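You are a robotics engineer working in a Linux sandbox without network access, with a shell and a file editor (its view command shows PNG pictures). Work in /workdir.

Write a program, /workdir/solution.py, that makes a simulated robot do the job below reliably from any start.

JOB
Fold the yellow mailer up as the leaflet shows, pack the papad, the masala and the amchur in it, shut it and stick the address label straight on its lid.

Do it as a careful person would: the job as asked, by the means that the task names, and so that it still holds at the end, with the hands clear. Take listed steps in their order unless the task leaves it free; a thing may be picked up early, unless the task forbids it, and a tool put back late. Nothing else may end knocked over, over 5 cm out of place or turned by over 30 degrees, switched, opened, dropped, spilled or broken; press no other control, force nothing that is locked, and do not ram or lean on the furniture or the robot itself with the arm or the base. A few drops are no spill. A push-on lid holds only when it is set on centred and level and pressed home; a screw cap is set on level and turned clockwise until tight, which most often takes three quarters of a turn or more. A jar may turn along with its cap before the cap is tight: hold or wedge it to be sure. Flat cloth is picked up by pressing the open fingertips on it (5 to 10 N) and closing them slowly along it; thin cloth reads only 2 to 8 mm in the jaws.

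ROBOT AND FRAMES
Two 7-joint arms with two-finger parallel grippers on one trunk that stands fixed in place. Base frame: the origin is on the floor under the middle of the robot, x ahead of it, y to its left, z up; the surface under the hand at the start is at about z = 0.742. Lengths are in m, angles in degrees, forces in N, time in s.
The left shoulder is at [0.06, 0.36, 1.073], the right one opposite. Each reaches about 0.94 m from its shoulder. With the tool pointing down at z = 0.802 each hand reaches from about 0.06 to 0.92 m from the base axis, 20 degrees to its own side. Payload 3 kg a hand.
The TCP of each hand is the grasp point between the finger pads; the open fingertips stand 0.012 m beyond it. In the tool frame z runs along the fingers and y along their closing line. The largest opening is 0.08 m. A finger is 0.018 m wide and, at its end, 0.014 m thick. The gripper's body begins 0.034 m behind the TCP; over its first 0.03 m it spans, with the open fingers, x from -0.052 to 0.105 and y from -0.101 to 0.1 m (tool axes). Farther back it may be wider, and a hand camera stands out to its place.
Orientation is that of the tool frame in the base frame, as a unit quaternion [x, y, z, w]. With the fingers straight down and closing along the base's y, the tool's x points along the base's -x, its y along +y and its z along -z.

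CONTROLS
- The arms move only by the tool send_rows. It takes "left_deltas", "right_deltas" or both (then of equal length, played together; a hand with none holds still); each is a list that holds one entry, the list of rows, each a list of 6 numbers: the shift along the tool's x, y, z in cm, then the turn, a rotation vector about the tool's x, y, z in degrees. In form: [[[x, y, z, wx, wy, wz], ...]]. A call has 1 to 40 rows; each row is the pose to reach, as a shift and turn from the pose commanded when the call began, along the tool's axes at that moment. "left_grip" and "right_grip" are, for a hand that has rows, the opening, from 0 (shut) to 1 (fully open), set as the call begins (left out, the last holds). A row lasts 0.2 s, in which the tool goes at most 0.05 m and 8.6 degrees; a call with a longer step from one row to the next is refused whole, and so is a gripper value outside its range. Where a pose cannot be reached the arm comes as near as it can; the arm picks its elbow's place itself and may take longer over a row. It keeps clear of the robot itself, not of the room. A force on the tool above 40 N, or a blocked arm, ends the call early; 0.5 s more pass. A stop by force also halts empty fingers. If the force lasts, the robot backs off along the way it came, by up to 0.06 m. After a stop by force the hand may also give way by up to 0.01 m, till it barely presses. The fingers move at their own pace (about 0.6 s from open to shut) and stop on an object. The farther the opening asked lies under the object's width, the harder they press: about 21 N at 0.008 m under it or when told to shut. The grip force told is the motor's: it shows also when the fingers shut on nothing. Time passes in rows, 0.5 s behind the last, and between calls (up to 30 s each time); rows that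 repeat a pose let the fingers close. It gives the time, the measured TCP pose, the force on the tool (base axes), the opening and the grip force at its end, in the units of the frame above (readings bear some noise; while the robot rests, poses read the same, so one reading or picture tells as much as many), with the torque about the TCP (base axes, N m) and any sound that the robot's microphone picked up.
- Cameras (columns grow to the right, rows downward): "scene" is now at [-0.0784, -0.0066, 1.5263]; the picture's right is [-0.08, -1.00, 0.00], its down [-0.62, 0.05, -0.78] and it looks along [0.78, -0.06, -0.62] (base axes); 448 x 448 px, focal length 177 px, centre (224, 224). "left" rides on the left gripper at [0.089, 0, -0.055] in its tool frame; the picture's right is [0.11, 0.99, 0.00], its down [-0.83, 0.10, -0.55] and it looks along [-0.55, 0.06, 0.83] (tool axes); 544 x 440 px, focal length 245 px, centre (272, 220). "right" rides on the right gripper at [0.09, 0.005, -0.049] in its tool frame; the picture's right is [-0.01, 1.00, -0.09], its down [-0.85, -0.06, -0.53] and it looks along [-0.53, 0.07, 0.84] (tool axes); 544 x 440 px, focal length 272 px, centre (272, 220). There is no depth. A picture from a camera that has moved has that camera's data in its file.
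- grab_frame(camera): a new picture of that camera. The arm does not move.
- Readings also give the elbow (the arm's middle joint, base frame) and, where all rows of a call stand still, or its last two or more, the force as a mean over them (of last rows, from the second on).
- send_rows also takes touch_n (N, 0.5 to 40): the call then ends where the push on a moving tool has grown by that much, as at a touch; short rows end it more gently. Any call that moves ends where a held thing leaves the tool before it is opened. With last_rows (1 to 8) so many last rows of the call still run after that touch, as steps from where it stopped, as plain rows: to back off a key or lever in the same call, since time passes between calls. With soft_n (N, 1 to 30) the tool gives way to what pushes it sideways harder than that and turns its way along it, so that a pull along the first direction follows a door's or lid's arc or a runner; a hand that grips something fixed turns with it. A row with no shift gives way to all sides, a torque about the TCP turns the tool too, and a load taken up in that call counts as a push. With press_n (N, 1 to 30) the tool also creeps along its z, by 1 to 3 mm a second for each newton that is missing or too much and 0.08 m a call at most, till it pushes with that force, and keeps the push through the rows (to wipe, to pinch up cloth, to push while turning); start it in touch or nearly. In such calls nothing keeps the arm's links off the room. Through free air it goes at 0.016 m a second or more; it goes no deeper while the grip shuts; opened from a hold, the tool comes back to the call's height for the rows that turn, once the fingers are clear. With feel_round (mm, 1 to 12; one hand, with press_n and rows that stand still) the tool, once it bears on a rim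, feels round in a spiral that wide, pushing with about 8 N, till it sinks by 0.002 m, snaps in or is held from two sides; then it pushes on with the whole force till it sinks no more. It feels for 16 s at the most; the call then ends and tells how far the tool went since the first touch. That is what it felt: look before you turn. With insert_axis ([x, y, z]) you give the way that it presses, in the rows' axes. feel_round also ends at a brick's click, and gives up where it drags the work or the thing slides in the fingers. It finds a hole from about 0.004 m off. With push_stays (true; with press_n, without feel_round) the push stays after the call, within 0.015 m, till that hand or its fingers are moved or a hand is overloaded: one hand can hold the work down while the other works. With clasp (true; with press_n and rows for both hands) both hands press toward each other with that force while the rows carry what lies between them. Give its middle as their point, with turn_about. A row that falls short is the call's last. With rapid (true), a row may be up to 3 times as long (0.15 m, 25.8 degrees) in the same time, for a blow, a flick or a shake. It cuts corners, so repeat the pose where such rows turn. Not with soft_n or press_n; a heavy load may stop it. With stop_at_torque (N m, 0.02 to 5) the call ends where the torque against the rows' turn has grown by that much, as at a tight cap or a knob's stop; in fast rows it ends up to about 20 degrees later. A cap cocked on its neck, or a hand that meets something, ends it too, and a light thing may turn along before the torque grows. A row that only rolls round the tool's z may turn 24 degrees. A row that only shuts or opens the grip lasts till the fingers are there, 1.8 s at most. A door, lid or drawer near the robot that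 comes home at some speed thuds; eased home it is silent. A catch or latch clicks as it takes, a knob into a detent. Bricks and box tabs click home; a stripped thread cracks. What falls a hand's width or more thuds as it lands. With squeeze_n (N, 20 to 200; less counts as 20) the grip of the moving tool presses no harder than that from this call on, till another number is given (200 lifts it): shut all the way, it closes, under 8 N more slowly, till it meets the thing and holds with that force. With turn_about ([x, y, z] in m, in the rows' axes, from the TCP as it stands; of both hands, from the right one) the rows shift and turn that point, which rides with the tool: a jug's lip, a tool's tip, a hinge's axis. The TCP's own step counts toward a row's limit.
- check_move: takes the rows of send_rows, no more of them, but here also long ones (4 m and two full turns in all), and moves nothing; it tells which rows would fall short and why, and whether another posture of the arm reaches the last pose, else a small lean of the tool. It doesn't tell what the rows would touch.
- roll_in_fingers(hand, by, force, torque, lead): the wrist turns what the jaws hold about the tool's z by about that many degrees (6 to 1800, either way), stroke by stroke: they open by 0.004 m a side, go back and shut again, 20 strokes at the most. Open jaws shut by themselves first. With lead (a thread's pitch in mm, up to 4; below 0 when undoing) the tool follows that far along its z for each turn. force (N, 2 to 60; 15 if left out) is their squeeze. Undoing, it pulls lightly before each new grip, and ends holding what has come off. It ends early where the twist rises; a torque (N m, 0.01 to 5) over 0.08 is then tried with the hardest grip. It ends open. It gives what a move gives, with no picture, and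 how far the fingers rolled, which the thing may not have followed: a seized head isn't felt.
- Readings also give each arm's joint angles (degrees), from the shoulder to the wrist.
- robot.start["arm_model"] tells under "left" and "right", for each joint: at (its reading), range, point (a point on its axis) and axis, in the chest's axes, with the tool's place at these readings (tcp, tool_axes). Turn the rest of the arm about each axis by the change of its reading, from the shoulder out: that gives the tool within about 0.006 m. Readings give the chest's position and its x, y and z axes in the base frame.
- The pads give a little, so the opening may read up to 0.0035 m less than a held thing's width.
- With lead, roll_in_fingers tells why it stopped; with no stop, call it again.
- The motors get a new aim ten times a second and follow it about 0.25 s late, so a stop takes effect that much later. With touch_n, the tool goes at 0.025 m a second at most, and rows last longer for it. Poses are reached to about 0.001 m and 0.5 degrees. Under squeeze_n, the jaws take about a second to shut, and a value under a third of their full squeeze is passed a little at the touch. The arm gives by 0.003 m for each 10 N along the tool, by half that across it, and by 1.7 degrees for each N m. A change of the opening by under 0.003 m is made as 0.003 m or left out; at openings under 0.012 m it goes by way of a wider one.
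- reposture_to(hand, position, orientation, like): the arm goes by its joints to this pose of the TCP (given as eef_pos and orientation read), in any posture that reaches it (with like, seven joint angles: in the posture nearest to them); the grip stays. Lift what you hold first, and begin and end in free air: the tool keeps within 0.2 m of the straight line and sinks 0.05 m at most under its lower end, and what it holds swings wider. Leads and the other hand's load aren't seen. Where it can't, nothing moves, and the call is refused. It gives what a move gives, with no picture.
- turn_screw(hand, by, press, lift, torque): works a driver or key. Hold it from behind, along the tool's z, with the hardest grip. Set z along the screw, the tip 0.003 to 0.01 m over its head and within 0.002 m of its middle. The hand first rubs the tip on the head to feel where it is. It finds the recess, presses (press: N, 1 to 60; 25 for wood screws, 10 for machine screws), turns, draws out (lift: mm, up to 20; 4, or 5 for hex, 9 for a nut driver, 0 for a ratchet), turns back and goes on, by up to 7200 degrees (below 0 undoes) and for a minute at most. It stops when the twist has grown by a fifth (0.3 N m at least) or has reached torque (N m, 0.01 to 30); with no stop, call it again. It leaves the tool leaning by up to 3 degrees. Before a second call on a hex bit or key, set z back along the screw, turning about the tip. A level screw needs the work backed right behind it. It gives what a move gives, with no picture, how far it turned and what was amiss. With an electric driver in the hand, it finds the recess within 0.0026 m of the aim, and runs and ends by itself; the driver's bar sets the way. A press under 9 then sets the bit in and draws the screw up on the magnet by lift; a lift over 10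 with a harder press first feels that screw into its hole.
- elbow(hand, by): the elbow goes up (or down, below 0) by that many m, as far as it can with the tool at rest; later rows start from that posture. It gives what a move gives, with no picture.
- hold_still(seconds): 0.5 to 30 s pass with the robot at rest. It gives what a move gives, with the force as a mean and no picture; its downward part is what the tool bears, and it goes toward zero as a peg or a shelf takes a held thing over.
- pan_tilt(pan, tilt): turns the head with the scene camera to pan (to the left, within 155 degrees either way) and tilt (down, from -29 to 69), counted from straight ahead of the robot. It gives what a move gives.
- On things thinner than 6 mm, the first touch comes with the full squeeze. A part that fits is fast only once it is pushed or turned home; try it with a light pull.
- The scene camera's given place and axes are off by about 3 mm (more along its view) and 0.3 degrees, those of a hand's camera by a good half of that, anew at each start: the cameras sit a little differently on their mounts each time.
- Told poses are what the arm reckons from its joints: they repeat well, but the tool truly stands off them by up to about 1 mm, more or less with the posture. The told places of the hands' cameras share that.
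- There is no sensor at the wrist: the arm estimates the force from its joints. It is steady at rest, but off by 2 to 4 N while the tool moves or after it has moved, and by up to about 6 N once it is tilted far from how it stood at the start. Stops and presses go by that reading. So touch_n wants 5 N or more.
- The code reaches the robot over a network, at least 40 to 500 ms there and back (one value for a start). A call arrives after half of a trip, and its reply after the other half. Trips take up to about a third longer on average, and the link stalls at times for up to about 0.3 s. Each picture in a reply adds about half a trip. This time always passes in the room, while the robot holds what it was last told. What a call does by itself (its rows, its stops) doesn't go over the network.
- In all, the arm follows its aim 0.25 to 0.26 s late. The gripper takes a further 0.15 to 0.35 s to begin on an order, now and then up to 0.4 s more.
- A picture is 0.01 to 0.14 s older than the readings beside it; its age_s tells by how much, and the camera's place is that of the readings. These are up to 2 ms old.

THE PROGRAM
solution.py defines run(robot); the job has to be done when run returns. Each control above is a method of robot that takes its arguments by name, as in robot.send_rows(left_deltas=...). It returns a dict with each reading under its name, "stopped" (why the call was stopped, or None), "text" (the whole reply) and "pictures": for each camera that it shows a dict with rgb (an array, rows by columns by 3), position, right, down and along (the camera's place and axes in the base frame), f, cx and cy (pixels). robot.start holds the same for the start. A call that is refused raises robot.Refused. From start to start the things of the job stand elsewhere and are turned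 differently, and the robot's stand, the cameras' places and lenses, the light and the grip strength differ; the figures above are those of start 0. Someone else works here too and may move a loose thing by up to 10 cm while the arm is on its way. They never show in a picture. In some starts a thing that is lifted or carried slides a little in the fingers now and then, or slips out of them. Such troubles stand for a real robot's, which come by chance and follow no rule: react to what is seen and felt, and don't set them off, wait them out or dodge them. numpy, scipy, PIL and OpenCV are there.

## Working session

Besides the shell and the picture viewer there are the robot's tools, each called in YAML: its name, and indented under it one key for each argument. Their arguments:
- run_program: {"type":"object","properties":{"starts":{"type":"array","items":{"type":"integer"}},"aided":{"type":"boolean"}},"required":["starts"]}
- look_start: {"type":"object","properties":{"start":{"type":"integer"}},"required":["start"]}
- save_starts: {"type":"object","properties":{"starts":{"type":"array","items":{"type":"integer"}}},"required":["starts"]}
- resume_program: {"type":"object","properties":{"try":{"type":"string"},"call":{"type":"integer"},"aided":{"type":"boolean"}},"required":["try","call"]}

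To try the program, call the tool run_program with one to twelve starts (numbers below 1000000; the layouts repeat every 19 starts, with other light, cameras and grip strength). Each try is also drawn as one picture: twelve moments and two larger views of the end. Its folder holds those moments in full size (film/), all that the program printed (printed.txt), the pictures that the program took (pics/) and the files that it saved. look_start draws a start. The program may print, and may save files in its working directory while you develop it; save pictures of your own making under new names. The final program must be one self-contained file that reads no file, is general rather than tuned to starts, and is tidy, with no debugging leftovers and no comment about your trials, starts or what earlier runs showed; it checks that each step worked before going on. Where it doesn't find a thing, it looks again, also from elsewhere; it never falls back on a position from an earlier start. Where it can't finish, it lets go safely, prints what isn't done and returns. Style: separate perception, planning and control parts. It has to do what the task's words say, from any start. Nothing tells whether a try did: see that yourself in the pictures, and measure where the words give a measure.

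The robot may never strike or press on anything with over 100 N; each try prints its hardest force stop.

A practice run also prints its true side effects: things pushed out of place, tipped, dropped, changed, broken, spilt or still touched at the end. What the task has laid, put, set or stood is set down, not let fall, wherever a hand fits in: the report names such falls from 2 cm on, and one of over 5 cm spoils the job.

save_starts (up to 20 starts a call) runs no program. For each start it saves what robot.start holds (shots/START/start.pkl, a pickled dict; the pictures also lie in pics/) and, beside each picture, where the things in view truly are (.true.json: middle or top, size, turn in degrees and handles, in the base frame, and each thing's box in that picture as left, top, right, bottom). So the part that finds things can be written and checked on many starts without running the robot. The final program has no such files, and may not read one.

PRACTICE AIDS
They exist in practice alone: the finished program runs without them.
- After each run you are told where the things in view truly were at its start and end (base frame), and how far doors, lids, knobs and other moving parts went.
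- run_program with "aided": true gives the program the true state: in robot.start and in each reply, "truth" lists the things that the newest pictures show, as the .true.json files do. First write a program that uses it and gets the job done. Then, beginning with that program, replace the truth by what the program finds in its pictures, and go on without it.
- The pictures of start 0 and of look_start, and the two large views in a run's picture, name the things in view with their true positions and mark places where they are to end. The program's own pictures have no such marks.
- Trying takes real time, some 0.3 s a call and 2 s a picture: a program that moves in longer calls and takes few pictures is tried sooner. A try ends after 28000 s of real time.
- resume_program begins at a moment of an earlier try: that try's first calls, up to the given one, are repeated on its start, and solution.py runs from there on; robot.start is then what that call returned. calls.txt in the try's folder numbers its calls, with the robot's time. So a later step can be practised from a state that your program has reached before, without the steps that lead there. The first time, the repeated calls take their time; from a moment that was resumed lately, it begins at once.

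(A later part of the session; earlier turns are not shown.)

```bash
cd /workdir && cat src/e_arms.py src/f_job.py src/g_run.py
```

```text
# ======================================================================================
# Control
# ======================================================================================

class Failed(Exception):
    """A step did not work."""


class GaveUp(Exception):
    """A step did not work however often it was tried."""


def gentle_shares(distance, angle, step, swing):
    """Shares of a straight move, one for each row, that start and end gently."""
    distance = max(distance, 1e-6)
    longest = min(step, swing * distance / max(angle, 1e-6))
    if distance <= min(0.012, longest) * (1 + 1e-6):
        return [1.]
    for count in range(2, 9999):
        row = np.arange(count)
        sizes = np.minimum(0.006 + 0.011 * np.minimum(row + 0.6, count - 1 - row), longest)
        if sizes.sum() >= distance * (1 - 1e-6):
            break
    return np.cumsum(sizes) / sizes.sum()


class Arms:
    """Moves the hands through poses of the base frame, and reads the robot's senses."""

    def __init__(self, robot):
        self.robot = robot
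        self.reply = robot.hold_still(seconds=0.5)
        self.aim = dict.fromkeys(HANDS, np.zeros(6))
        self.aim = {hand: self.pose(hand) for hand in HANDS}
        self.mounts = {camera: np.zeros(6) for camera in CAMERAS}
        self.models = {hand: ArmModel(robot.start['arm_model'][hand], self.reply['chest position']) for hand in HANDS}
        self.carrier = None         # the hand that carries something
        self.clicked = False        # whether a click has been heard since this was cleared
        self.moved = HANDS          # the hands that moved last
        self.adrift = set()         # the hands whose aim a stop has made inexact

    def pose(self, hand):
        axes = Rotation.from_quat(self.reply[hand + '_orientation']).as_matrix()
        return pose_of(self.reply[hand + '_eef_pos'], axes, self.aim[hand][3])

    def joints(self, hand):
        return np.array(self.reply[hand + '_joint angles'])

    def force(self, hand):
        return np.array(self.reply[hand + '_force'])

    def opening(self, hand):
        return self.reply[hand + '_gripper_width']

    def squeeze(self, hand):
        return self.reply[hand + '_finger_force']

    def look(self, camera):
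        picture = self.robot.grab_frame(camera=camera)['pictures'][camera]
        balls = [hand_balls(self.pose(hand), self.opening(hand)) for hand in HANDS]
        balls += [self.models[hand].balls(self.joints(hand)) for hand in HANDS]
        return View(camera, picture, self.mounts[camera], np.vstack(balls))

    def wait(self, seconds):
        self.reply = self.robot.hold_still(seconds=seconds)

    def rows(self, hand, poses):
        start, axes = self.aim[hand][:3], tool_axes(self.aim[hand])
        return [np.r_[(pose[:3] - start) @ axes * 100,
                      Rotation.from_matrix(axes.T @ tool_axes(pose)).as_rotvec(degrees=True)].tolist() for pose in poses]

    def path(self, ways, step, swing):
        """The poses of the hands in `ways`, row by row."""
        path = [np.array([self.aim[hand] for hand in ways])]
        ways = [[within_reach(hand, pose) for pose in np.atleast_2d(way)] for hand, way in ways.items()]
        for index in range(max(map(len, ways))):
            start = path[-1]
            change = np.array([way[min(index, len(way) - 1)] for way in ways]) - start
            angle = (np.abs(change[:, 3]) + np.linalg.norm(change[:, 4:], axis=1)).max()
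            shares = gentle_shares(np.linalg.norm(change[:, :3], axis=1).max(), angle, step, swing)
            path += [start + share * change for share in shares]
        return path[1:]

    def move(self, ways, opening=None, step=0.04, swing=8., hold=0, **options):
        """Takes each hand in `ways` through its poses. Returns whether a touch that was asked for ended the move."""
        path = self.path(ways, step, swing)
        path, restarts, self.moved = np.array(path + path[-1:] * hold), 0, list(ways)
        while len(path):
            turned = np.abs(path[:40] - [self.aim[hand] for hand in ways])[..., 3:].sum(-1).max(-1)
            count = np.cumprod(turned < 150).sum()
            order = dict(options)
            for index, hand in enumerate(ways):
                order[hand + '_deltas'] = [self.rows(hand, path[:count, index])]
                if opening is not None and hand != self.carrier:
                    order[hand + '_grip'] = float(np.clip(opening / JAWS, 0, 1))
            try:
                self.reply = self.robot.send_rows(**order)
            except self.robot.Refused as refusal:
                raise Failed(refusal) from None
            self.aim.update(zip(ways, path[count - 1]))
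            stopped, self.clicked = self.reply['stopped'], self.clicked or 'click' in self.reply.get('heard', '')
            short = [int(re.search(r'\d+', text).group()) for key, text in self.reply.items() if 'out of reach' in key]
            if not (stopped or short):
                path = path[count:]
                continue
            self.aim.update({hand: self.pose(hand) for hand in ways})
            self.adrift.update(HANDS if stopped else ways)
            if stopped and len(ways) == 1:
                self.press_again(OTHER[self.moved[0]], stopped)
            restarts += 1
            if not stopped:
                done = min(short) + restarts // 2
            elif 'held thing' in stopped and self.carrier:
                self.carrier = None
                raise Failed(stopped)
            elif 'held thing' in stopped:       # a panel has slid out from between the pads
                apart = np.abs(path[:count] - [self.aim[hand] for hand in ways]) @ np.repeat((1, 0.001), 3)
                done = apart.sum(1).argmin()
            elif 'touch_n' in options:
                return True
            else:
                raise Failed(stopped)
            if restarts > 8:
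                raise Failed(stopped or 'an arm does not reach')
            path = np.array(self.path(dict(zip(ways, path[done:].swapaxes(0, 1))), step, swing))
        return False

    def press_again(self, hand, stopped):
        """A stop also relaxes the hand that only held the work down. Unless it was the cause, it takes up its push again."""
        pressing, self.aim[hand] = self.aim[hand], self.pose(hand)
        if hand + ' hand' not in stopped and self.aim[hand][2] - pressing[2] > 0.002:
            self.go(hand, pressing, step=0.002)
            self.moved = [OTHER[hand]]

    def go(self, hand, way, opening=None, **options):
        return self.move({hand: way}, opening, **options)

    def reposture(self, hand, pose, joints, splits=2):
        """Takes an arm by its joints to a pose and posture; where the robot finds no way, in several parts."""
        if joints is None:
            raise Failed('an arm does not reach')
        try:
            self.reply = self.robot.reposture_to(hand=hand, position=pose[:3].tolist(), like=joints.tolist(),
                                                 orientation=Rotation.from_matrix(tool_axes(pose)).as_quat().tolist())
            self.aim[hand] = pose.copy()
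            self.adrift.discard(hand)
        except self.robot.Refused as refusal:
            if not splits:
                raise Failed(refusal) from None
            model, mean = self.models[hand], (self.joints(hand) + joints) / 2
            half = pose_of(raised((self.aim[hand] + pose) / 2, 0.04)[:3], model.place(mean)[2], pose[3])
            self.reposture(hand, half, model.reach(half, mean), splits - 1)
            self.reposture(hand, pose, joints, splits - 1)

    def realign(self):
        """Rows count from the commanded pose, which a stop changes. This makes it known again; it needs free air."""
        for hand in sorted(self.adrift):
            try:
                self.reposture(hand, self.aim[hand], self.joints(hand), splits=0)
            except Failed:
                self.aim[hand] = self.pose(hand)

    def usual_joints(self, hand, pose, out):
        """The joint angles for a pose with the wrist unwound and the elbow so far outward, or None."""
        near = np.array([20 - 400 * out, 25, 400 * out, 125, 0, 50, SIGN[hand] * (bearing(hand, pose) - pose[3])])
        return self.models[hand].reach(pose, near, -SIGN[hand] * out)

    def settle(self, hand, goal, out):
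        """Takes, in free air, the posture from which the arm arrives at a pose with its elbow so far outward."""
        wanted = self.usual_joints(hand, goal, out)
        for pose in np.linspace(goal, self.aim[hand], 10):
            wanted = None if wanted is None else self.models[hand].reach(pose, wanted)
        if wanted is not None and np.abs(wanted - self.joints(hand)).max() > 6:
            with contextlib.suppress(Failed):
                self.reposture(hand, self.aim[hand], wanted)


TRIES = 3
CARTON_TRIES = 8                        # a carton may slip or be moved more than once, and is easily taken again
FORCE_LIMIT = 40                        # at which the robot stops a move, N
STIFFNESS = 3000                        # of an arm along its tool, N/m
ELBOW_OUT = 0.14                        # an elbow that stands outward keeps the wrist off the other arm
USUAL_BLANK = Mailer(0, 0, 0.742, 0, 0.178, 0.107, 0.058)
BLANK_SPREADS = dict(x=0.03, y=0.03, yaw=8, length=0.015, width=0.006, height=0.005)


class Job:
    """The steps of the job. Each begins by looking where things are, and ends by checking what it did."""

    def __init__(self, robot):
        self.robot, self.arms = robot, Arms(robot)
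        self.go = self.arms.go
        self.box = self.room = self.label = None
        self.stations = None        # where the mailer is in the two stages of the work: x, y, yaw
        self.carried = None         # the carton that was last taken and not let go
        self.roll = None            # which way round the hand holds the label
        self.troubled = False       # whether something went wrong in the last step
        self.cartons, self.views, self.surveys = {}, [], itertools.count()

    @property
    def station(self):
        return self.stations[int(stands(self.box))]

    @property
    def tall(self):
        """The parts of the mailer that a hand near the table has to keep clear of."""
        return [self.box, standing_lid(self.box)] if stands(self.box) else []

    # ---- Small moves

    def nudge(self, hand, u=0., v=0., z=0., **options):
        self.go(hand, nudged(self.box, self.arms.aim[hand], u, v, z), **options)

    def jaws(self, hand, opening, **options):
        self.go(hand, self.arms.aim[hand], opening, hold=1, **options)

    def press(self, hand, pose, opening=JAWS, force=18, over=0.08):
        self.go(hand, [raised(pose, over), raised(pose, 0.004)], opening)
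        self.go(hand, raised(pose, -force / STIFFNESS), step=0.0015)

    def bear(self, hand, force, play=0.004):
        """Goes down till the hand presses with about this force, but not if it sinks by more than `play`."""
        lowest = self.arms.pose(hand)[2] - play
        for _ in range(7):
            missing = force - self.arms.force(hand)[2]
            if missing < 0.2 * force:
                return
            if self.arms.pose(hand)[2] < lowest:
                break
            self.nudge(hand, z=-max(0.0025, missing / STIFFNESS), step=0.002)
        raise Failed('found nothing to hold down')

    def hold_floor(self, u, over=0.08):
        self.press('left', floor_hold(self.box, 'left', u), force=20, over=over)
        self.nudge('left', v=-0.003)
        self.bear('left', 26)

    def hold_wall(self, hand, u, **stance):
        pose = wall_hold(self.box, hand, u, **stance)
        self.go(hand, [raised(pose, 0.03), raised(pose, 0.005)], JAWS)
        self.bear(hand, 6 + max(self.arms.force(hand)[2], 0), 0.01)      # the reading may be off in free air
        self.nudge(hand, v=0.0025, step=0.002)
        self.bear(hand, 20)

    def leave_wall(self, hand):
        self.go(hand, [raised(self.arms.aim[hand], 0.03), standby_pose(self.box, hand)])

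    def feel_edge(self, hand, pose_at):
        """Moves a finger along pose_at(distance) till a panel's edge holds it back. Returns that distance."""
        way, done = unit(pose_at(0.01)[:3] - pose_at(0)[:3]), -0.007
        for distance in (0.0025, 0.005, 0.0075):
            self.go(hand, [pose_at(part) for part in np.arange(distance, done + 1e-4, -0.0025)[::-1]])
            done, reached = distance, (self.arms.pose(hand) - pose_at(0))[:3] @ way
            if distance - reached > 0.0015:
                return reached - 0.0003
        raise Failed('felt no edge')

    def feel_table(self, hand, pose, opening=None):
        """Sets the fingertips on the table. Returns how much higher than reckoned it is; beyond its edge, hardly any."""
        self.go(hand, [raised(pose, z) for z in (0.04, 0.004, 0.001, -0.0015, -0.0038)], opening)
        z = self.arms.pose(hand)[2] - pose[2] + 0.0002
        if z < -0.0029:
            z = 0
            self.go(hand, raised(pose, z))
        return z

    # ---- Looking

    def survey(self):
        """Finds and measures the blank, corrects the cameras by it, and finds everything else on the table."""
        arms, aside = self.arms, 0.04 * next(self.surveys)
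        box, fit = find_blank(arms.look('scene'), USUAL_BLANK, BLANK_SPREADS)
        middle = box.to_base((0, 0.05, 0)) if fit > 0.5 else np.array([0.6, 0, box.z])
        above = {hand: np.array([min(middle[0] - 0.03, 0.6) - aside, middle[1] - s * (0.25 + aside), box.z + 0.36, 0, 15, 0])
                 for hand, s in SIGN.items()}
        arms.move(above, JAWS)
        self.robot.pan_tilt(pan=math.degrees(math.atan2(middle[1], middle[0])), tilt=50)
        wide = [arms.look(camera) for camera in CAMERAS]
        box, fit = max((find_blank(view, USUAL_BLANK, BLANK_SPREADS) for view in wide), key=lambda found: found[1])
        if fit < 0.6:
            raise Failed('the flat mailer is not to be seen')
        box, _ = fit_edges(box, dict(BLANK_SPREADS, z=0.01), wide[:2], blank_edge)
        views, feeler = list(wide), min(HANDS, key=lambda hand: abs(np.linalg.norm(box.origin[:2] - shoulder(hand)) - 0.55))
        self.go('right', shifted(above['right'], (0, -0.1, 0)))
        for hand, s in SIGN.items():
            for pose in measuring_poses(box, hand):
                self.go(hand, pose)
                views.append(arms.look(hand))
            if hand == feeler:
                touch = tip_pose(box.origin + CARD * UP, bearing(hand, box.origin))
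                self.go(hand, [raised(touch, 0.04), raised(touch, 0.012)], 0)
                if not self.go(hand, raised(touch, -0.015), step=0.0012, touch_n=7):
                    raise Failed('felt no table')
                box = box.but(z=tip_of(arms.pose(hand))[2] - CARD + 0.0003)
                self.go(hand, raised(touch, 0.2))
            self.go(hand, shifted(above[hand], (0, -0.1 * s, -0.1)), JAWS)
        self.box, found = fit_edges(box, BLANK_SPREADS, views, blank_edge, mounts=CAMERAS)
< truncated lines 300-573 >
... = crease_hold(box, 'left')
            way = [nudged(box, pose, v=-0.012, z=0.085), nudged(box, pose, v=-0.008, z=0.012)]
            self.go('left', way)
            self.press('left', pose, force=25, over=0.004)
            self.swing_ear(hand, wall)
            self.go('left', way[::-1] + [standby_pose(box, 'left')])
        else:
            self.hold_wall('left', 0.03)
            self.swing_ear(hand, wall)
            self.leave_wall('left')
        self.go(hand, standby_pose(box, hand))

    def roll_side(self, hand):
        """Raises a side wall and rolls it over the ears, till its tab clicks into the floor."""
        s, holder = SIGN[hand], OTHER[hand]
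        self.hold_wall(holder, self.ready(left=0. if hand == 'left' else ELBOW_OUT).length / 2 - 0.028)
        box, self.arms.clicked = self.track(), False
        hinge = box.length / 2
        if box.get(hand + '_outer') > 20:
            strokes = [righting_way(box, hand), side_strokes(box, hand, hinge)[-1]]
        else:
            z = self.feel_table(hand, side_pose(box, hand, hinge, bite=-0.007), side_opening(box))
            with contextlib.suppress(Failed):       # once it has been lifted, the edge stands off the table
                hinge -= self.feel_edge(hand, lambda bite: raised(side_pose(box, hand, hinge, bite=bite), z))
            strokes = side_strokes(box, hand, hinge)
            strokes[0] = [raised(pose, z) for pose in strokes[0]]
        for stroke in strokes:
            self.go(hand, stroke, side_opening(box))
        self.go(hand, at(box, (s * (hinge - 0.0115), SIDE_V, box.height - 0.032)), 0.028, step=0.002, hold=2)
        if box.get(holder + '_outer') < 45:
            self.nudge(holder, v=0.005, step=0.002)
        else:
            self.leave_wall(holder)
        self.lock(hand, s * (hinge - RIM / 2))
        if not self.arms.clicked:
            self.go(hand, sum(side_strokes(box, hand, hinge)[2:], [])[::-1], side_opening(box))
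            raise Failed(f'the {hand} wall does not click home')
        u = box.to_local(self.arms.pose(hand)[:3])[0] - s * 0.005
        self.go(hand, lock_pose(box, hand, u, 0.006), 0.036)
        self.go(hand, lock_pose(box, hand, u, 0.075))
        self.leave_wall(holder)
        self.go(hand, standby_pose(box, hand), JAWS)

    def push(self, hand, pose, opening=None, **options):
        """Presses toward a pose as far as the force limit allows, unless the tab has clicked. Returns the force."""
        with contextlib.suppress(Failed):
            if not self.arms.clicked:
                self.go(hand, pose, opening, **options)
            return np.linalg.norm(self.arms.force(hand))
        return FORCE_LIMIT

    def lock(self, hand, u):
        """Pinches the double wall, then presses its rim down with the palm while the fingers loosely guide it.

        Friction lets the tab go only a little way each time, so both are repeated till it clicks.
        """
        box, arms, depth = self.box, self.arms, 0.0065
        for opening in (0.0132, 0.0136, 0.013, 0.014, 0.0132, 0.0146, 0.0128, 0.0138, 0.0134, 0.015):
            self.push(hand, lock_pose(box, hand, u, 0.013), 0, step=0.002, hold=6)
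            u, pinched = box.to_local(arms.pose(hand)[:3])[0], arms.opening(hand)
            if arms.clicked or pinched < 0.0055:
                return
            self.push(hand, lock_pose(box, hand, u, 0.013), max(opening, pinched + 0.0035), hold=4)
            for lean in (10, 12, 10, 12, 13, 14):
                self.push(hand, lock_pose(box, hand, u, 0.005, lean), step=0.003, swing=2)
                if pinched >= 0.0115:
                    break
                force = self.push(hand, lock_pose(box, hand, u, -depth, lean), step=0.0015, hold=3)
                depth = min(depth + np.clip((31 - force) / STIFFNESS, -0.002, 0.002), 0.014)
                if arms.squeeze(hand) > 12:
                    break
            self.push(hand, arms.aim[hand], arms.opening(hand) + 0.005, hold=1)
            self.push(hand, lock_pose(box, hand, u, 0.013), step=0.004, swing=3)

    # ---- Packing and shutting

    def pack(self, name):
        hand, index = packing_hand(self.box, self.cartons[name]), list(CARTONS).index(name)
        s, box = SIGN[hand], self.ready()
        self.go(OTHER[hand], nudged(box, standby_pose(box, OTHER[hand]), u=-s * 0.06))
        self.go(hand, [raised(pose, 0.08) for pose in way_round(box, self.room, hand, grip_pose(self.cartons[name], hand))[:0:-1]])
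        way = way_round(box, self.room, hand, self.take(name, hand))
        self.go(hand, way + [packing_pose(box, GRIP_BACK, s * 0.18, box.height + 0.035, -0.05)])
        box = self.track()
        places = plan_packing(box, [self.cartons[key].width for key in CARTONS], index)
        u = places[0][0]
        self.go(hand, [packing_pose(box, GRIP_BACK, *place)
                       for place in ((u, box.height + 0.035, -0.02), (u, box.height + 0.012), places[0])])
        if places[1:]:
            self.go(hand, [packing_pose(box, GRIP_BACK, *place) for place in places[1:]], step=0.008)
        self.let_go(hand, self.cartons[name].width + 0.005)
        u = places[-1][0]
        self.cartons[name] = self.cartons[name].but(**dict(zip('xy', box.to_base((u, 0, 0)))))
        self.go(hand, [packing_pose(box, GRIP_BACK, *place) for place in ((u, box.height + 0.02), (u, box.height + 0.05, -0.02))])
        self.go(hand, standby_pose(box, hand), JAWS)

    def fold_wing(self, hand):
        s, holder = SIGN[hand], OTHER[hand]
        if hand == 'right':
            self.ready(left=0.2)
            self.hold_wall(holder, 0.035, back=18)
        else:                                   # turned away from the wing that is already folded in
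            self.ready(0., 0.)
            self.hold_wall(holder, 0.035, back=16, aside=10, twist=-15)
        box = self.track()
        first = wing_pose(box, hand, 0, 0.012)
        self.go(hand, [nudged(box, first, u=s * 0.035), first], JAWS)
        self.go(hand, [wing_pose(box, hand, angle) for angle in (*range(0, 40, 8), *range(40, 131, 10), 138, 143, 147, 151, 155)])
        self.arms.wait(9)
        self.go(hand, [wing_pose(box, hand, angle) for angle in range(126, 65, -12)])
        self.nudge(hand, u=s * 0.05)
        self.leave_wall(holder)
        self.go(hand, standby_pose(box, hand))

    def fold_flap(self):
        self.hold_wall('left', self.ready(left=0.2).length / 2 - 0.017, back=14, twist=26)
        box = self.track()
        bent = box.get('flap') > 15
        rest = (box.get('lid'), box.get('flap')) if bent else (2, 0)
        first = flap_pose(box, *rest, 0.03)
        self.go('right', [nudged(box, first, u=0.14), first, flap_pose(box, *rest, 0.006)], 0)
        lower = 0 if bent else self.feel_edge('right', lambda depth: flap_pose(box, *rest, -0.001 - depth)) + 0.0005
        bending, leaving = flap_ways(box.but(z=box.z - lower), *rest)
        self.go('right', bending)
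        self.arms.wait(9)
        self.go('right', leaving)
        self.nudge('right', z=0.03)
        self.leave_wall('left')

    def tuck(self):
        box = self.ready()
        (first, *bending), (pinch, *lowering) = knee_ways(box, 0.056, 0.04)
        self.go('right', [nudged(box, first, u=u, z=z) for u, z in ((0.2, 0.03), (0, 0.03), (0, 0.003))], 0.056)
        self.go('right', bending)
        self.go('right', pinch, 0.04, step=0.002, hold=2)
        self.go('right', lowering)
        self.go('right', tuck_way(box, 0.04), step=0.003, swing=3)
        self.nudge('right', v=-0.002, z=0.06)
        self.jaws('right', 0)
        shut = at(box, (0, 0.02 - box.width / 2, box.height + 0.002), 90)
        self.go('right', [raised(shut, 0.006), shut], step=0.004)
        self.arms.wait(4)
        self.nudge('right', z=0.08)

    # ---- Labelling

    def turn_box(self):
        change = plan_turning(self.arms.models['right'], self.box, self.room)
        if change:
            self.slide(partial(turning_poses, self.box, change))
            self.box = self.box.but(yaw=self.box.yaw + 0.8 * change)
            self.watch()

    def take_label(self):
        """Peels the label off its feeder by the end that stands out."""
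        box, arms, views = self.ready(), self.arms, []
        for twist in (-35, 35):
            self.go('right', carton_watch_pose(self.label.origin, 'right', twist, 0.12))
            views.append(arms.look('right'))
        label, fit = fit_label(views, self.label, (8, 5, 3, 2, 1.3, 1))
        if fit < 0.6:
            self.label = max(find_label(views, self.room.table), (self.label, 0.6), key=lambda found: found[1])[0]
            raise Failed('the label is not where it was')
        cost, self.roll, (high, before, grip, lifted), taking = plan_label(arms.models['right'], label, box, self.room)
        if math.isinf(cost):
            raise Failed('the label is out of reach')
        self.nudge('right', z=0.06)
        upright = arms.aim['right'], arms.joints('right')
        arms.reposture('right', high, taking)
        self.go('right', [before, grip], 0.028)
        with contextlib.suppress(Failed):       # the jolt as the label comes away may count as an overload
            self.go('right', [raised(grip, z) for z in (0, 0.002, 0.006)], 0, hold=2)
        self.go('right', lifted, 0, step=0.015)
        arms.carrier = 'right'
        arms.reposture('right', *upright)
        if fit_label([arms.look('right')], label)[1] > 0.7:
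            arms.carrier = None
            raise Failed('the label stayed on its feeder')
        self.go('right', self.watch_pose('right'))

    def lay_label(self):
        """Lays the label's far end on the lid, and holds it there with the left hand while the right lets go."""
        box, arms = self.box, self.arms
        high, low, *way = label_lay_way(box, self.roll)
        arms.reposture('right', high, plan_laying(arms.models['right'], box, self.room, self.roll)[1])
        self.go('left', [at(box, (-0.2, 0, 0.14), -110), nudged(box, dab_pose(box, 0.05, 0.05, 18), u=-0.1)], 0)
        self.go('right', low)
        if np.linalg.norm(self.track().origin - box.origin) > 0.006:
            raise Failed('the mailer has moved')
        held, fit = find_held_label(self.views[0].within(*label_frame(box, low)), LABEL_GRIP)
        correction = label_correction(box, low, held) * (fit > 0.6 and abs(held.yaw) > 4)
        self.go('right', way + correction)
        self.go('left', [dab_pose(box, 0.03, 0.03, 20), dab_pose(box, 0.022, 0.008, 20)])
        self.go('left', dab_pose(box, 0.022, 0, 20), step=0.002)
        arms.carrier = None
        for pose, step, hold in zip(label_leave_way(box, self.roll), (0.003, 0.0015, 0.003, 0.03), (3, 0, 0, 0)):
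            with contextlib.suppress(Failed):
                self.go('right', pose + correction, 0.006, step=step, hold=hold)

    def press_label(self):
        box = self.box
        with contextlib.suppress(Failed):
            self.unwind('right')
        self.go('right', self.watch_pose('right'))
        for v in np.linspace(0.028, -0.028, 5):
            self.go('left', [raised(self.arms.aim['left'], 0.012), dab_pose(box, v, 0.012), dab_pose(box, v, 0.003)], 0.012)
            self.go('left', dab_pose(box, v, -0.003), step=0.002)
        self.go('left', [dab_pose(box, 0, 0.05), at(box, (-0.2, 0, 0.14), -140)])

    # ---- The whole job

    def withdraw(self):
        """Lifts the hands off the work, first the one that moved last while the other still holds it down."""
        level = (self.box or USUAL_BLANK).z + 0.27
        for hands, most in ((self.arms.moved, 0.07), (HANDS, 0.12)):
            poses = {hand: self.arms.aim[hand] for hand in hands}
            with contextlib.suppress(Failed):
                self.arms.move({hand: raised(pose, np.clip(level - pose[2], 0, most)) for hand, pose in poses.items()}, step=0.015)
        if self.stations is None:
            return
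        for hand in sorted(HANDS, key=lambda hand: SIGN[hand] * (self.watch_pose(hand) - self.arms.aim[hand])[1]):
            try:
                self.go(hand, self.watch_pose(hand), JAWS)
            except Failed:
                with contextlib.suppress(Failed):
                    self.unwind(hand)
        self.arms.realign()

    def attempt(self, title, step, worked=None, tries=TRIES):
        """Does a step till `worked` says that it has. Steps without such a check fail by themselves."""
        for _ in range(tries):
            try:
                self.troubled = False
                step()
                if worked is None:
                    return
            except Failed as error:
                self.troubled = True
                print(f'While trying to {title}: {error}')
                self.note_slip()
                self.withdraw()
            with contextlib.suppress(Failed):
                if worked is not None and worked():
                    return
        raise GaveUp(title)

    def steps(self):
        """The steps in the leaflet's order: what each does, the action, its check, and how often it is tried."""
        yield 'find the things', self.survey
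        yield 'make room', self.make_room
        yield 'slide the mailer into reach', self.drag
        yield 'fold up the front wall', self.fold_front, partial(self.folded, front=82)
        yield 'fold up the back wall', self.fold_back, partial(self.folded, back=82, lid=4)
        yield 'slide the mailer to where its sides are free', self.drag
        for hand, wall in itertools.product(HANDS[::-1], ('back', 'front')):
            yield (f'fold in the {hand} {wall} ear', partial(self.fold_ear, hand, wall),
                   partial(self.folded, 14, **{f'{hand}_{wall}_ear': 81}))
        for hand in HANDS:
            yield f'roll the {hand} wall over', partial(self.roll_side, hand), partial(self.rolled, hand)
        for name in CARTONS:
            yield f'pack the {name}', partial(self.pack, name), partial(self.packed, name), CARTON_TRIES
        for hand in HANDS[::-1]:
            yield f'fold in the {hand} wing', partial(self.fold_wing, hand), partial(self.folded, **{hand + '_wing': 91})
        yield 'fold the flap', self.fold_flap, partial(self.folded, 16, flap=76, lid=9)
        yield 'shut the lid', self.tuck, self.shut
        yield 'turn the box for labelling', self.turn_box
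        yield 'take the label', self.take_label, lambda: self.arms.carrier
        yield 'lay the label on the lid', self.lay_label
        yield 'press the label on straight', self.press_label, self.labelled


def run(robot):
    job = Job(robot)
    steps = list(job.steps())
    try:
        while steps:
            job.attempt(*steps[0])
            del steps[0]
        print('The mailer is folded, packed, shut and labelled.')
    except GaveUp:
        with contextlib.suppress(Failed):
            job.put_back()
        job.withdraw()
        print('Not done:', '; '.join(title for title, *_ in steps))
```

```bash
cd /workdir && sed -n 115,400p src/f_job.py
```

```text
                touch = tip_pose(box.origin + CARD * UP, bearing(hand, box.origin))
                self.go(hand, [raised(touch, 0.04), raised(touch, 0.012)], 0)
                if not self.go(hand, raised(touch, -0.015), step=0.0012, touch_n=7):
                    raise Failed('felt no table')
                box = box.but(z=tip_of(arms.pose(hand))[2] - CARD + 0.0003)
                self.go(hand, raised(touch, 0.2))
            self.go(hand, shifted(above[hand], (0, -0.1 * s, -0.1)), JAWS)
        self.box, found = fit_edges(box, BLANK_SPREADS, views, blank_edge, mounts=CAMERAS)
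        if quality(found) < 0.7:
            for mount in arms.mounts.values():
                mount[:] = 0
            raise Failed('the pictures of the mailer do not agree')
        table = find_table(wide[:2], self.box)
        self.label, fit = find_label(wide[:2], table)
        self.room = Room(table, find_leaflet(wide, table), feeder_under(self.label))
        self.cartons = find_cartons(wide[:2], table, (self.room.leaflet, self.room.feeder))
        if fit < 0.5 or len(self.cartons) < len(CARTONS):
            raise Failed('the label or a carton is not to be seen')

    def track(self, **expected):
        """Looks where the mailer is now; `expected` are hinge angles that should have changed."""
        self.views = [self.arms.look(camera) for camera in CAMERAS]
        box, fit = follow_mailer(self.box.but(**expected), self.views, expected)
        if fit < 0.42:
            raise Failed('the mailer is not where it was')
        self.box = box
        return box

    def watch(self, ahead=0., **expected):
        """Takes both hands high above the mailer's sides, and looks at it from there, or else from higher up.

        Unless they go `ahead`, their cameras see the standing front wall edge-on.
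        """
        poses = {hand: nudged(self.box, self.watch_pose(hand), v=ahead) for hand in HANDS}
        self.arms.move(poses, JAWS)
        self.arms.realign()
        with contextlib.suppress(Failed):
            return self.track(**expected)
        self.arms.move({hand: raised(pose, 0.1) for hand, pose in poses.items()})
        self.box = search_place(self.box.but(**expected), [self.arms.look(hand) for hand in HANDS], 0.28, 60)
        return self.track(**expected)

    def watch_pose(self, hand):
        return watch_pose(self.box.but(yaw=self.station[2]), hand)

    def unwind(self, hand):
        """Takes an arm, by its joints, from any posture in free air to where it watches."""
        self.arms.reposture(hand, self.watch_pose(hand), self.arms.usual_joints(hand, self.watch_pose(hand), 0))

    def ready(self, left=ELBOW_OUT, right=ELBOW_OUT):
        """Sets the elbows, and brings both hands down from where they watch."""
        poses = {hand: standby_pose(self.box, hand) for hand in HANDS}
        for hand, out in zip(HANDS, (left, right)):
            self.arms.settle(hand, poses[hand], out)
        self.arms.move(poses, JAWS)
        return self.track()

    def folded(self, slack=10, **hinges):
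        """Whether hinges are seen to rest near these angles. After trouble, they have to be seen clearly."""
        box = self.watch(0.06 * ('front' in hinges), **hinges)
        return all(box.get(name) > angle - slack and panel_quality(box, self.views, name) > 0.6 * self.troubled
                   for name, angle in hinges.items())

    def rolled(self, hand):
        """Whether a side wall has clicked home and is seen to stay up."""
        if self.arms.clicked:
            parts = 'outer', 'rim', 'inner', 'front_ear', 'back_ear'
            self.box = self.box.but(front=89, back=88, **{f'{hand}_{part}': 90 for part in parts})
        self.box = find_side(self.watch(), self.views, hand)
        return self.box.get(hand + '_outer') > 80

    def packed(self, name):
        """Whether a carton is seen in the box, or else was let go in it and is not seen beside it."""
        box = self.watch()
        finds = [find_cartons([view], self.room.table, (), box.origin, 0.12, CARD) for view in self.views[:2]]
        seen = [found[name] for found in finds if name in found] or [self.cartons[name]]
        return any(box.gap(carton.origin) < -0.02 for carton in seen)

    def shut(self):
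        """Whether the lid is seen to stay down."""
        box = self.watch(lid=90)
        down = lid_is_shut(box, self.views)
        self.box = box.but(lid=90, flap=90) if down else find_open_lid(box.but(flap=76), self.views)
        return down

    def labelled(self):
        """Whether the label has been pressed all over and is seen straight on the lid."""
        box = self.watch()
        label, fit = fit_label(self.views[:2], label_place(box))
        return not self.troubled and fit > 0.4 and abs(wrap(label.yaw - box.yaw)) < 6

    def find_carton(self, name, hand):
        """Looks for a carton from above where it last was, then from higher up and all over the table."""
        last, room = self.cartons[name].origin, self.room
        spots = [room.table.to_base((SIGN[hand] * 0.3, v, 0)) for v in (0.1, -0.15)]
        for point, twist, height in [(last, 0, 0.14), (last, -30, 0.25)] + [(spot, 0, 0.36) for spot in [last] + spots]:
            self.go(hand, raised_clear(carton_watch_pose(point, hand, twist, height), room, self.tall), JAWS)
            found = find_cartons([self.arms.look(hand)], room.table, (room.leaflet, room.feeder), point, 1.15 * height)
            if name in found:
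                self.cartons.update(found)
                return found[name]
        raise Failed(f'the {name} is not to be seen')

    # ---- Making room

    def others(self, name):
        return [carton for key, carton in self.cartons.items() if key != name]

    def free_carton(self, name, hand):
        """Finds a carton, and slides it away from whatever leaves no room to grip it."""
        carton = self.find_carton(name, hand)
        plan = plan_clearing(carton, hand, self.room, self.others(name), self.tall)
        if plan is None:
            return carton
        pose, shift = plan
        self.go(hand, [raised(pose, 0.1), raised(pose, 0.004)], 0.008)
        self.bear(hand, 10, 0.01)
        self.go(hand, shifted(self.arms.aim[hand], shift), step=0.01)
        self.nudge(hand, z=0.06)
        self.cartons[name] = carton.but(x=carton.x + shift[0], y=carton.y + shift[1])
        return self.find_carton(name, hand)

    def take(self, name, hand):
        """Grips a carton across its width, and returns the hand's pose."""
        self.put_back()
        carton, views = self.free_carton(name, hand), []
        for height in (0.09, 0.03):
            self.go(hand, raised(grip_pose(carton, hand), height))
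            views.append(self.arms.look(hand))
        carton, fit = fit_carton(views, carton)
        if fit < 0.5 or fit_carton(views[-1:], carton)[1] < 0.35:
            raise Failed(f'the {name} is no longer there')
        pose = grip_pose(carton, hand)
        self.go(hand, raised(pose, 0.018), grip_opening(carton, self.others(name)), hold=1)
        if self.go(hand, pose, touch_n=12):
            raise Failed(f'met something beside the {name}')
        self.jaws(hand, 0, squeeze_n=20)
        if abs(self.arms.opening(hand) - carton.width) > 0.007:
            raise Failed(f'missed the {name}')
        self.arms.carrier, self.carried = hand, name
        self.cartons[name] = carton.but(width=self.arms.opening(hand) + 0.001)
        return pose

    def let_go(self, hand, opening):
        self.arms.carrier = self.carried = None
        self.jaws(hand, opening, squeeze_n=200)

    def set_down(self, place):
        hand, name = self.arms.carrier, self.carried
        self.go(hand, [raised(grip_pose(place, hand), z) for z in (0.035, 0.008, 0.001)])
        self.let_go(hand, place.width + 0.02)
        self.cartons[name] = self.cartons[name].but(x=place.x, y=place.y, yaw=place.yaw)
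        self.nudge(hand, z=0.13)

    def put_back(self):
        """If a carton is still in the hand after a failure, sets it down where it was taken."""
        if self.arms.carrier and self.carried:
            self.set_down(self.cartons[self.carried])

    def note_slip(self):
        """A carton that has slipped out of the fingers is to be looked for under them."""
        if self.carried and not self.arms.carrier:
            self.cartons[self.carried] = placed(self.cartons[self.carried], self.arms.pose(self.arms.moved[0])[[0, 1, 3]])
            self.carried = None

    def park(self, name, hand, place):
        self.go(OTHER[hand], aside_pose(self.box, OTHER[hand]))
        self.go(hand, raised(self.take(name, hand), 0.035))
        self.set_down(place)

    def make_room(self):
        """Chooses where the mailer is to be folded, and puts aside the cartons that lie in the way."""
        _, self.stations, moves = plan_layout(self.box, self.room, self.cartons)
        for move in moves:
            self.attempt(f'put the {move[0]} aside', partial(self.park, *move), tries=CARTON_TRIES)

    def slide(self, ways_at):
        """Presses on the mailer with both hands and takes it along their ways, which ways_at(height) gives.

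        Returns the index of the poses that they reached.
        """
        for hand, way in ways_at(0.13).items():
            self.arms.settle(hand, way[0], ELBOW_OUT)
        for height, step in ((0.13, 0.04), (0.008, 0.04), (0.0015, 0.0015)):
            self.arms.move({hand: way[0] for hand, way in ways_at(height).items()}, 0.008, step)
        ways = ways_at(0.0015)
        with contextlib.suppress(Failed):
            self.arms.move({hand: way[1:] for hand, way in ways.items()}, step=0.003)      # any faster, the fingers judder
        reached = sum(np.linalg.norm((way - self.arms.aim[hand])[:, :2], axis=1) for hand, way in ways.items()).argmin()
        self.arms.move({hand: raised(self.arms.aim[hand], 0.09) for hand in HANDS})
        return reached

    def drag(self):
        """Slides the mailer to its station with both hands."""
        for _ in range(7):
            box, station = self.watch(), self.station
            slack = 1.5 if stands(box) else 1
            if np.linalg.norm(box.origin[:2] - station[:2]) < 0.01 * slack and abs(wrap(box.yaw - station[2])) < 3.5 * slack:
                return
            way = np.vstack([(box.x, box.y, box.yaw), plan_drag(box, station, self.room, self.cartons)])
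            way = way[np.abs(way[:, 2] - box.yaw) < 70][:41]
            x, y, yaw = way[self.slide(partial(drag_poses, box, way))]
            self.box = box.but(x=x, y=y, yaw=wrap(box.yaw + 0.85 * (yaw - box.yaw)))
            self.robot.pan_tilt(pan=math.degrees(math.atan2(y, x)), tilt=50)
        raise Failed('the mailer does not slide into place')

    # ---- Folding

    def pry(self, hand, pose_at, radius, bite, top):
        """Lifts a flat panel by friction on its edge, so far that it stays a little off the table."""
        z = self.feel_table(hand, pose_at(0, radius + 0.007))
        radius -= self.feel_edge(hand, lambda distance: pose_at(0, radius - distance, z))
        scale = 0.055 / radius
        self.go(hand, [pose_at(angle, radius - bite, z)
                       for angle in (2 * scale, 6 * scale, *np.arange(12 * scale, top, 7 * scale), top)])
        self.go(hand, [pose_at(angle, radius - bite * angle / top, z) for angle in (top - 8, top - 16, top - 24)]
                + [pose_at(top - 24, radius + 0.02, z)])

    def fold_front(self):
        box = self.ready(right=0.2)
        self.go('right', at(box, (0.1, -0.2, 0.1), 90), JAWS)
        if box.get('front') < 6:
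            self.hold_floor(-0.035)
            self.pry('right', *front_pry(box), bite=0.0038, top=35)
            self.nudge('left', z=0.018)
            box = self.track(front=12)
            if box.get('front') < 3:
                raise Failed('the front wall did not lift')
        self.hold_floor(0.012 - box.length / 2, 0.01 if box.get('front') < 20 else 0.08)
        self.go('right', nudged(box, front_pose(box, 5), v=-0.008), step=0.01)
        self.go('right', [front_pose(box, angle) for angle in range(5, 91, 5)])
        self.box = box.but(front=86)
        box = self.track()
        self.go('right', [front_pose(box, angle) for angle in range(95, 146, 5)])
        self.arms.wait(11)
        self.go('right', [front_pose(box, angle) for angle in range(140, 49, -10)])
        self.nudge('right', 0.06, 0, 0.09)
        self.nudge('left', v=0.01, z=0.085)

    def fold_back(self):
        """First so far that the lid's weight cannot tip the mailer; then, held from the side, all the way."""
        box = self.ready()
        self.go('left', at(box, (-0.2, 0.15, 0.1), -71), 0)
        if box.get('back') < 36:
            self.press('right', floor_hold(box, 'right', box.length / 2 - 0.035))
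            box = self.track(back=4)        # unless it is held down, a half creased blank rocks onto its lid
            if box.get('back') < 4:
                self.pry('left', *back_pry(box), bite=0.003, top=38)
            way = [back_pose(box, angle) for angle in range(2, 87, 4) if angle > box.get('back') - 8]
            self.go('left', [nudged(box, way[0], v=0.02, z=0.035), nudged(box, way[0], v=0.008)] + way)
            self.arms.wait(9)
            self.go('left', [back_pose(box, angle) for angle in range(80, 31, -8)])
            self.go('right', [raised(self.arms.aim['right'], 0.02), at(box, (0.19, -0.005, 0.03)), at(box, (0.19, 0, 0.08), 90)])
            box = self.track(back=42)
            if box.get('back') < 22:
                raise Failed('the back wall did not rise')
        self.press('right', panel_hold(box, 'right', 90, 10), 0.068, 16)
        self.go('left', [back_pose(box, angle) for angle in range(30, 151, 4)])
        self.arms.wait(11)
        self.go('left', [back_pose(box, angle) for angle in range(146, 57, -8)])
        self.nudge('left', -0.1, 0.01)
        self.nudge('right', z=0.09)
        self.go('left', raised(standby_pose(box, 'left'), 0.04))

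    def swing_ear(self, hand, wall):
        box, s = self.box, SIGN[hand]
        first = ear_pose(box, hand, wall, -12)
        beside = nudged(box, first, u=s * 0.045, z=0.025)
        self.go(hand, [beside, first], JAWS)
        self.go(hand, [ear_pose(box, hand, wall, angle) for angle in (*np.linspace(-5, 61, 10), *range(70, 141, 10))])
        self.arms.wait(8)
        self.go(hand, [ear_pose(box, hand, wall, angle) for angle in range(126, 65, -12)])
        self.go(hand, [nudged(box, self.arms.aim[hand], u=s * 0.07, z=0.01), beside])

    def fold_ear(self, hand, wall):
        box = self.ready(left=0. if hand == 'left' else ELBOW_OUT)
        if hand == 'left':
            self.press('right', panel_hold(box, 'right'), 0.064, 25, 0.07)
            self.swing_ear(hand, wall)
            self.nudge('right', z=0.1)
        elif wall == 'back':
            pose = crease_hold(box, 'left')
            way = [nudged(box, pose, v=-0.012, z=0.085), nudged(box, pose, v=-0.008, z=0.012)]
            self.go('left', way)
            self.press('left', pose, force=25, over=0.004)
            self.swing_ear(hand, wall)
```

```bash
cd /workdir && cat dev/x_abort.py; cat tmp/ab.sh; bash tmp/ab.sh 104 | cut -c1-220 | head -120
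```

```text
PLAN={'left':['down','pinch'],'right':['s1','down','pinch']}
_init=Dev.__init__
def _init2(s,robot):
    _init(s,robot); go=s.go; s.count=0
    if int(robot.start['left_eef_pos'][0]*1e4)%2: PLAN['left'],PLAN['right']=['s2','down','pinch'],['s4','down']
    def abort(hand): raise Failed('injected '+PLAN[hand].pop(0))
    def go2(hand,way,opening=None,**k):
        f=sys._getframe(1); nx=(PLAN[hand] or [''])[0]
        if f.f_code.co_name=='roll_side' and opening==0.028 and nx=='down':
            a=s.arms.aim[hand]; go(hand,a+(way-a)*0.5,0.036,step=0.002); abort(hand)
        r=go(hand,way,opening,**k)
        if f.f_code.co_name=='roll_side' and nx[:1]=='s' and way is f.f_locals['strokes'][min(int(nx[1]),len(f.f_locals['strokes']))-1]: abort(hand)
        return r
    s.go=go2; s.abort=abort
Dev.__init__=_init2
def _lock(s,hand,u):
    if PLAN[hand][:1]==['pinch']:
        s.push(hand, lock_pose(s.box, hand, u, 0.013), 0, step=0.002, hold=6)
        if not s.arms.clicked:
            s.jaws(hand,0.03); log('!! injected',PLAN[hand].pop(0)); return
    Job.lock(s,hand,u)
Dev.lock=_lock
_att=Job.attempt
Dev.attempt=lambda s,title,step,worked=None,tries=3: _att(s,title,step,worked,6 if 'roll' in title else tries)
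_fs=find_side
def find_side(b,v,hand):
    r=_fs(b,v,hand); log('  side',hand,*[f'{r.get(hand+"_"+p):.0f}' for p in ('outer','rim','inner')]); return r
for d in runs/$1_start*; do echo -n "${d##*start}: "; sed -n '/== 10 /,$p' $d/log.txt | grep "^  side\|^!!\|STOP\|FAILED\|END\|== 11\|click\|Error" | sed "s/the force on the tool passed its limit at/F/; s/While trying to roll the .* wall over: //; s/injected //; s/## .*heard //; s/side \(left\|right\) //; s/STOP \[.*\] in row/STOP/; s/the held thing.*/held/; s/== 11.*/|| RIGHT/; s/^!! stopped.*//; s/^ *//" | cut -c1-60 | tr '\n' ';'; echo; done
131: !! down;48 18 55;[299] STOP 4 (left hand): held;!! pinch;!! the left wall does not click home;39 25 64;!! found nothing to hold down;40 25 64;!! found nothing to hold down;40 25 64;!! found nothing to hold down;40 2
147: !! down;48 25 51;!! pinch;!! the left wall does not click home;52 32 63;[292] STOP 6 (left hand): held;[295] STOP 5 (left hand): held;[299] STOP 5 (left hand): held;[303] STOP 4 (left hand): held;!! the left wall do
148: !! s2;21 8 24;!! down;46 18 54;!! pinch;!! the left wall does not click home;51 38 64;[379] click;90 90 90;|| RIGHT;!! s4;48 10 29;!! down;48 32 50;[462] click;90 90 90;== 12 @470 t=893 END;
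152: !! s2;19 8 24;!! down;49 18 55;[347] STOP 4 (left hand): held;!! pinch;!! the left wall does not click home;51 38 63;[388] STOP 9 (left hand): held;[390] STOP 7 (left hand): held;[393] STOP 5 (left hand): held;[397]
154: !! down;46 32 46;!! pinch;!! the left wall does not click home;52 38 66;[324] click;90 90 90;|| RIGHT;!! s1;2 8 21;!! down;46 32 49;!! pinch;!! the right wall does not click home;48 38 63;[445] click;90 90 90;== 12 
167: !! s2;20 8 24;!! down;46 25 49;!! pinch;!! the left wall does not click home;52 38 63;[391] click;90 90 90;|| RIGHT;!! s4;46 18 26;!! down;47 32 53;[480] click;90 90 90;== 12 @488 t=926 END;
```

```bash
cd /workdir && ls runs/104_start131 runs/104_start131/film runs/104_start131/pics | head -80; sed -n '/== 10 /,$p' runs/104_start131/log.txt | cut -c1-260 | head -80; cat dev/calls.py
```

```text
runs/104_start131:
calls.txt
film
film.png
log.txt
pics
printed.txt
raw.jsonl
solution.py
state1.pkl
state10.pkl
state2.pkl
state3.pkl
state4.pkl
state5.pkl
state6.pkl
state7.pkl
state8.pkl
state9.pkl
tracks.pkl

runs/104_start131/film:
00_0s.png
01_46s.png
02_132s.png
03_213s.png
04_286s.png
05_392s.png
06_493s.png
07_565s.png
08_616s.png
09_670s.png
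10_734s.png
11_782s.png

runs/104_start131/pics:
000_left.json
000_left.png
000_right.json
000_right.png
000_scene.json
000_scene.png
002_scene.json
002_scene.png
005_left.json
005_left.png
006_right.json
006_right.png
007_scene.json
007_scene.png
011_left.json
011_left.png
013_left.json
013_left.png
016_left.json
016_left.png
021_right.json
021_right.png
024_right.json
024_right.png
026_right.json
026_right.png
036_left.json
036_left.png
039_left.json
039_left.png
041_left.json
041_left.png
054_left.json
054_left.png
056_left.json
056_left.png
059_left.json
059_left.png
071_left.json
071_left.png
074_left.json
074_left.png
076_left.json
076_left.png
== 10 @252 t=570 roll_side
[257] ready -0.2,0.4,0.4 q0.68
[266] roll_side -0.0,0.1,0.5 q0.67
  table -0.8
  edge 0.2
!! While trying to roll the left wall over: injected down
[283] watch -0.8,1.0,-0.3 q0.52 rfe=81/86 lo=50/0 lr=5/0 li=68/0
  side left 48 18 55
[287] ready -0.5,1.5,-0.3 q0.66 rfe=81/86 lr=5/18 li=68/55
[296] roll_side -0.1,0.5,-0.1 q0.61 lr=5/18 li=68/55
[299] STOP ['go2+4', 'roll_side+16'] in row 4 (left hand): the held thing left the tool; the commanded p
!! injected pinch
!! While trying to roll the left wall over: the left wall does not click home
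[315] watch -0.1,0.6,-0.0 q0.54 rfe=81/87 lo=41/48 li=72/55
  side left 39 25 64
[321] ready -0.3,0.1,0.2 q0.59 rfe=81/89 lr=18/25 li=72/64
!! While trying to roll the left wall over: found nothing to hold down
[337] watch -1.1,-0.1,0.1 q0.63 rfe=81/90 lr=18/25 li=72/64
  side left 40 25 64
[341] ready -1.3,0.1,0.2 q0.61 rfe=81/92 lr=18/25 li=72/64
!! While trying to roll the left wall over: found nothing to hold down
[356] watch -0.8,0.6,0.1 q0.63 rfe=81/93 lr=18/25 li=72/64
  side left 40 25 64
[361] ready -1.3,0.6,0.2 q0.62 rfe=81/93 lr=18/25 li=72/64
!! While trying to roll the left wall over: found nothing to hold down
[376] watch -0.4,0.4,-0.0 q0.64 rfe=81/94 lr=18/25 li=72/64
  side left 40 25 64
[380] ready -0.6,0.5,0.1 q0.62 rfe=81/94 lr=18/25 li=72/64
!! While trying to roll the left wall over: found nothing to hold down
[396] watch -0.8,0.6,-0.3 q0.63 rfe=81/94 lr=18/25 li=72/64
  side left 40 25 64
FAILED roll the left wall over
"""calls.py run first last [hands]"""
import sys,json,glob,pickle
exec(open('/workdir/src/a_geometry.py').read())
d=glob.glob('/workdir/runs/'+sys.argv[1].replace('_','_start'))[0]; a,b=int(sys.argv[2]),int(sys.argv[3]); hs=sys.argv[4] if len(sys.argv)>4 else 'lr'
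box=Mailer(**pickle.load(open(max(glob.glob(d+'/state*.pkl'),key=lambda f:int(f.split('state')[-1][:-4])),'rb'))['box']); T={}; last={}
tr=[]
try:
    f=open(d+'/tracks.pkl','rb')
    while 1: tr.append(pickle.load(f))
except Exception: pass
print(f'L/2 {box.length*500:.1f} W/2 {box.width*500:.1f} H {box.height*1000:.1f}')
for l in open(d+'/raw.jsonl'):
    r=json.loads(l); F={t['name'].replace('yellow mailer ',''):t for t in r.get('truth',[])}; T.update(F)
    if not a<=r['n']<=b or 'left_eef_pos' not in r or r['call']=='grab_frame': continue
    old=[t for t in tr if t[1]<r['n']]
    if old: box=Mailer(**old[-1][4])
    o=f"{r['n']} {r['where'][0]}"
    for h in HANDS:
        if h[0] in hs:
            p=pose_of(np.array(r[h+'_eef_pos']),Rotation.from_quat(r[h+'_orientation']).as_matrix(),0)
            o+=f' {h[0]}:'+','.join(f'{x*1000:.1f}' for x in box.to_local(tip_of(p)))+' F'+','.join(f'{x:.0f}' for x in r[h+'_force']@rz(box.yaw))+f" w{r[h+'_gripper_width']*1000:.1f}/{r[h+'_finger_force']:.0f}"
            if 'j' in hs: o+=' j'+','.join(f'{x:.0f}' for x in r[h+'_joint angles'])
    if 'yellow mailer' in F:
        m=F['yellow mailer']; e=box.to_local(m['centre'])*1000
        if np.abs(e[:2]).max()>1.5 or m['tilt']: o+=f" M{e[0]:.0f},{e[1]:.0f} t{m['tilt']}"
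    for k,t in sorted(F.items()):
        if 'now' in t and abs(t['now']-last.get(k,0))>1.5: o+=' '+''.join(w[0] for w in k.replace(' wall','').split())+f"={t['now']:.0f}"; last[k]=t['now']
    print(o+(' STOP' if r['stopped'] else '')+(' CLICK' if 'heard' in r else ''))
```

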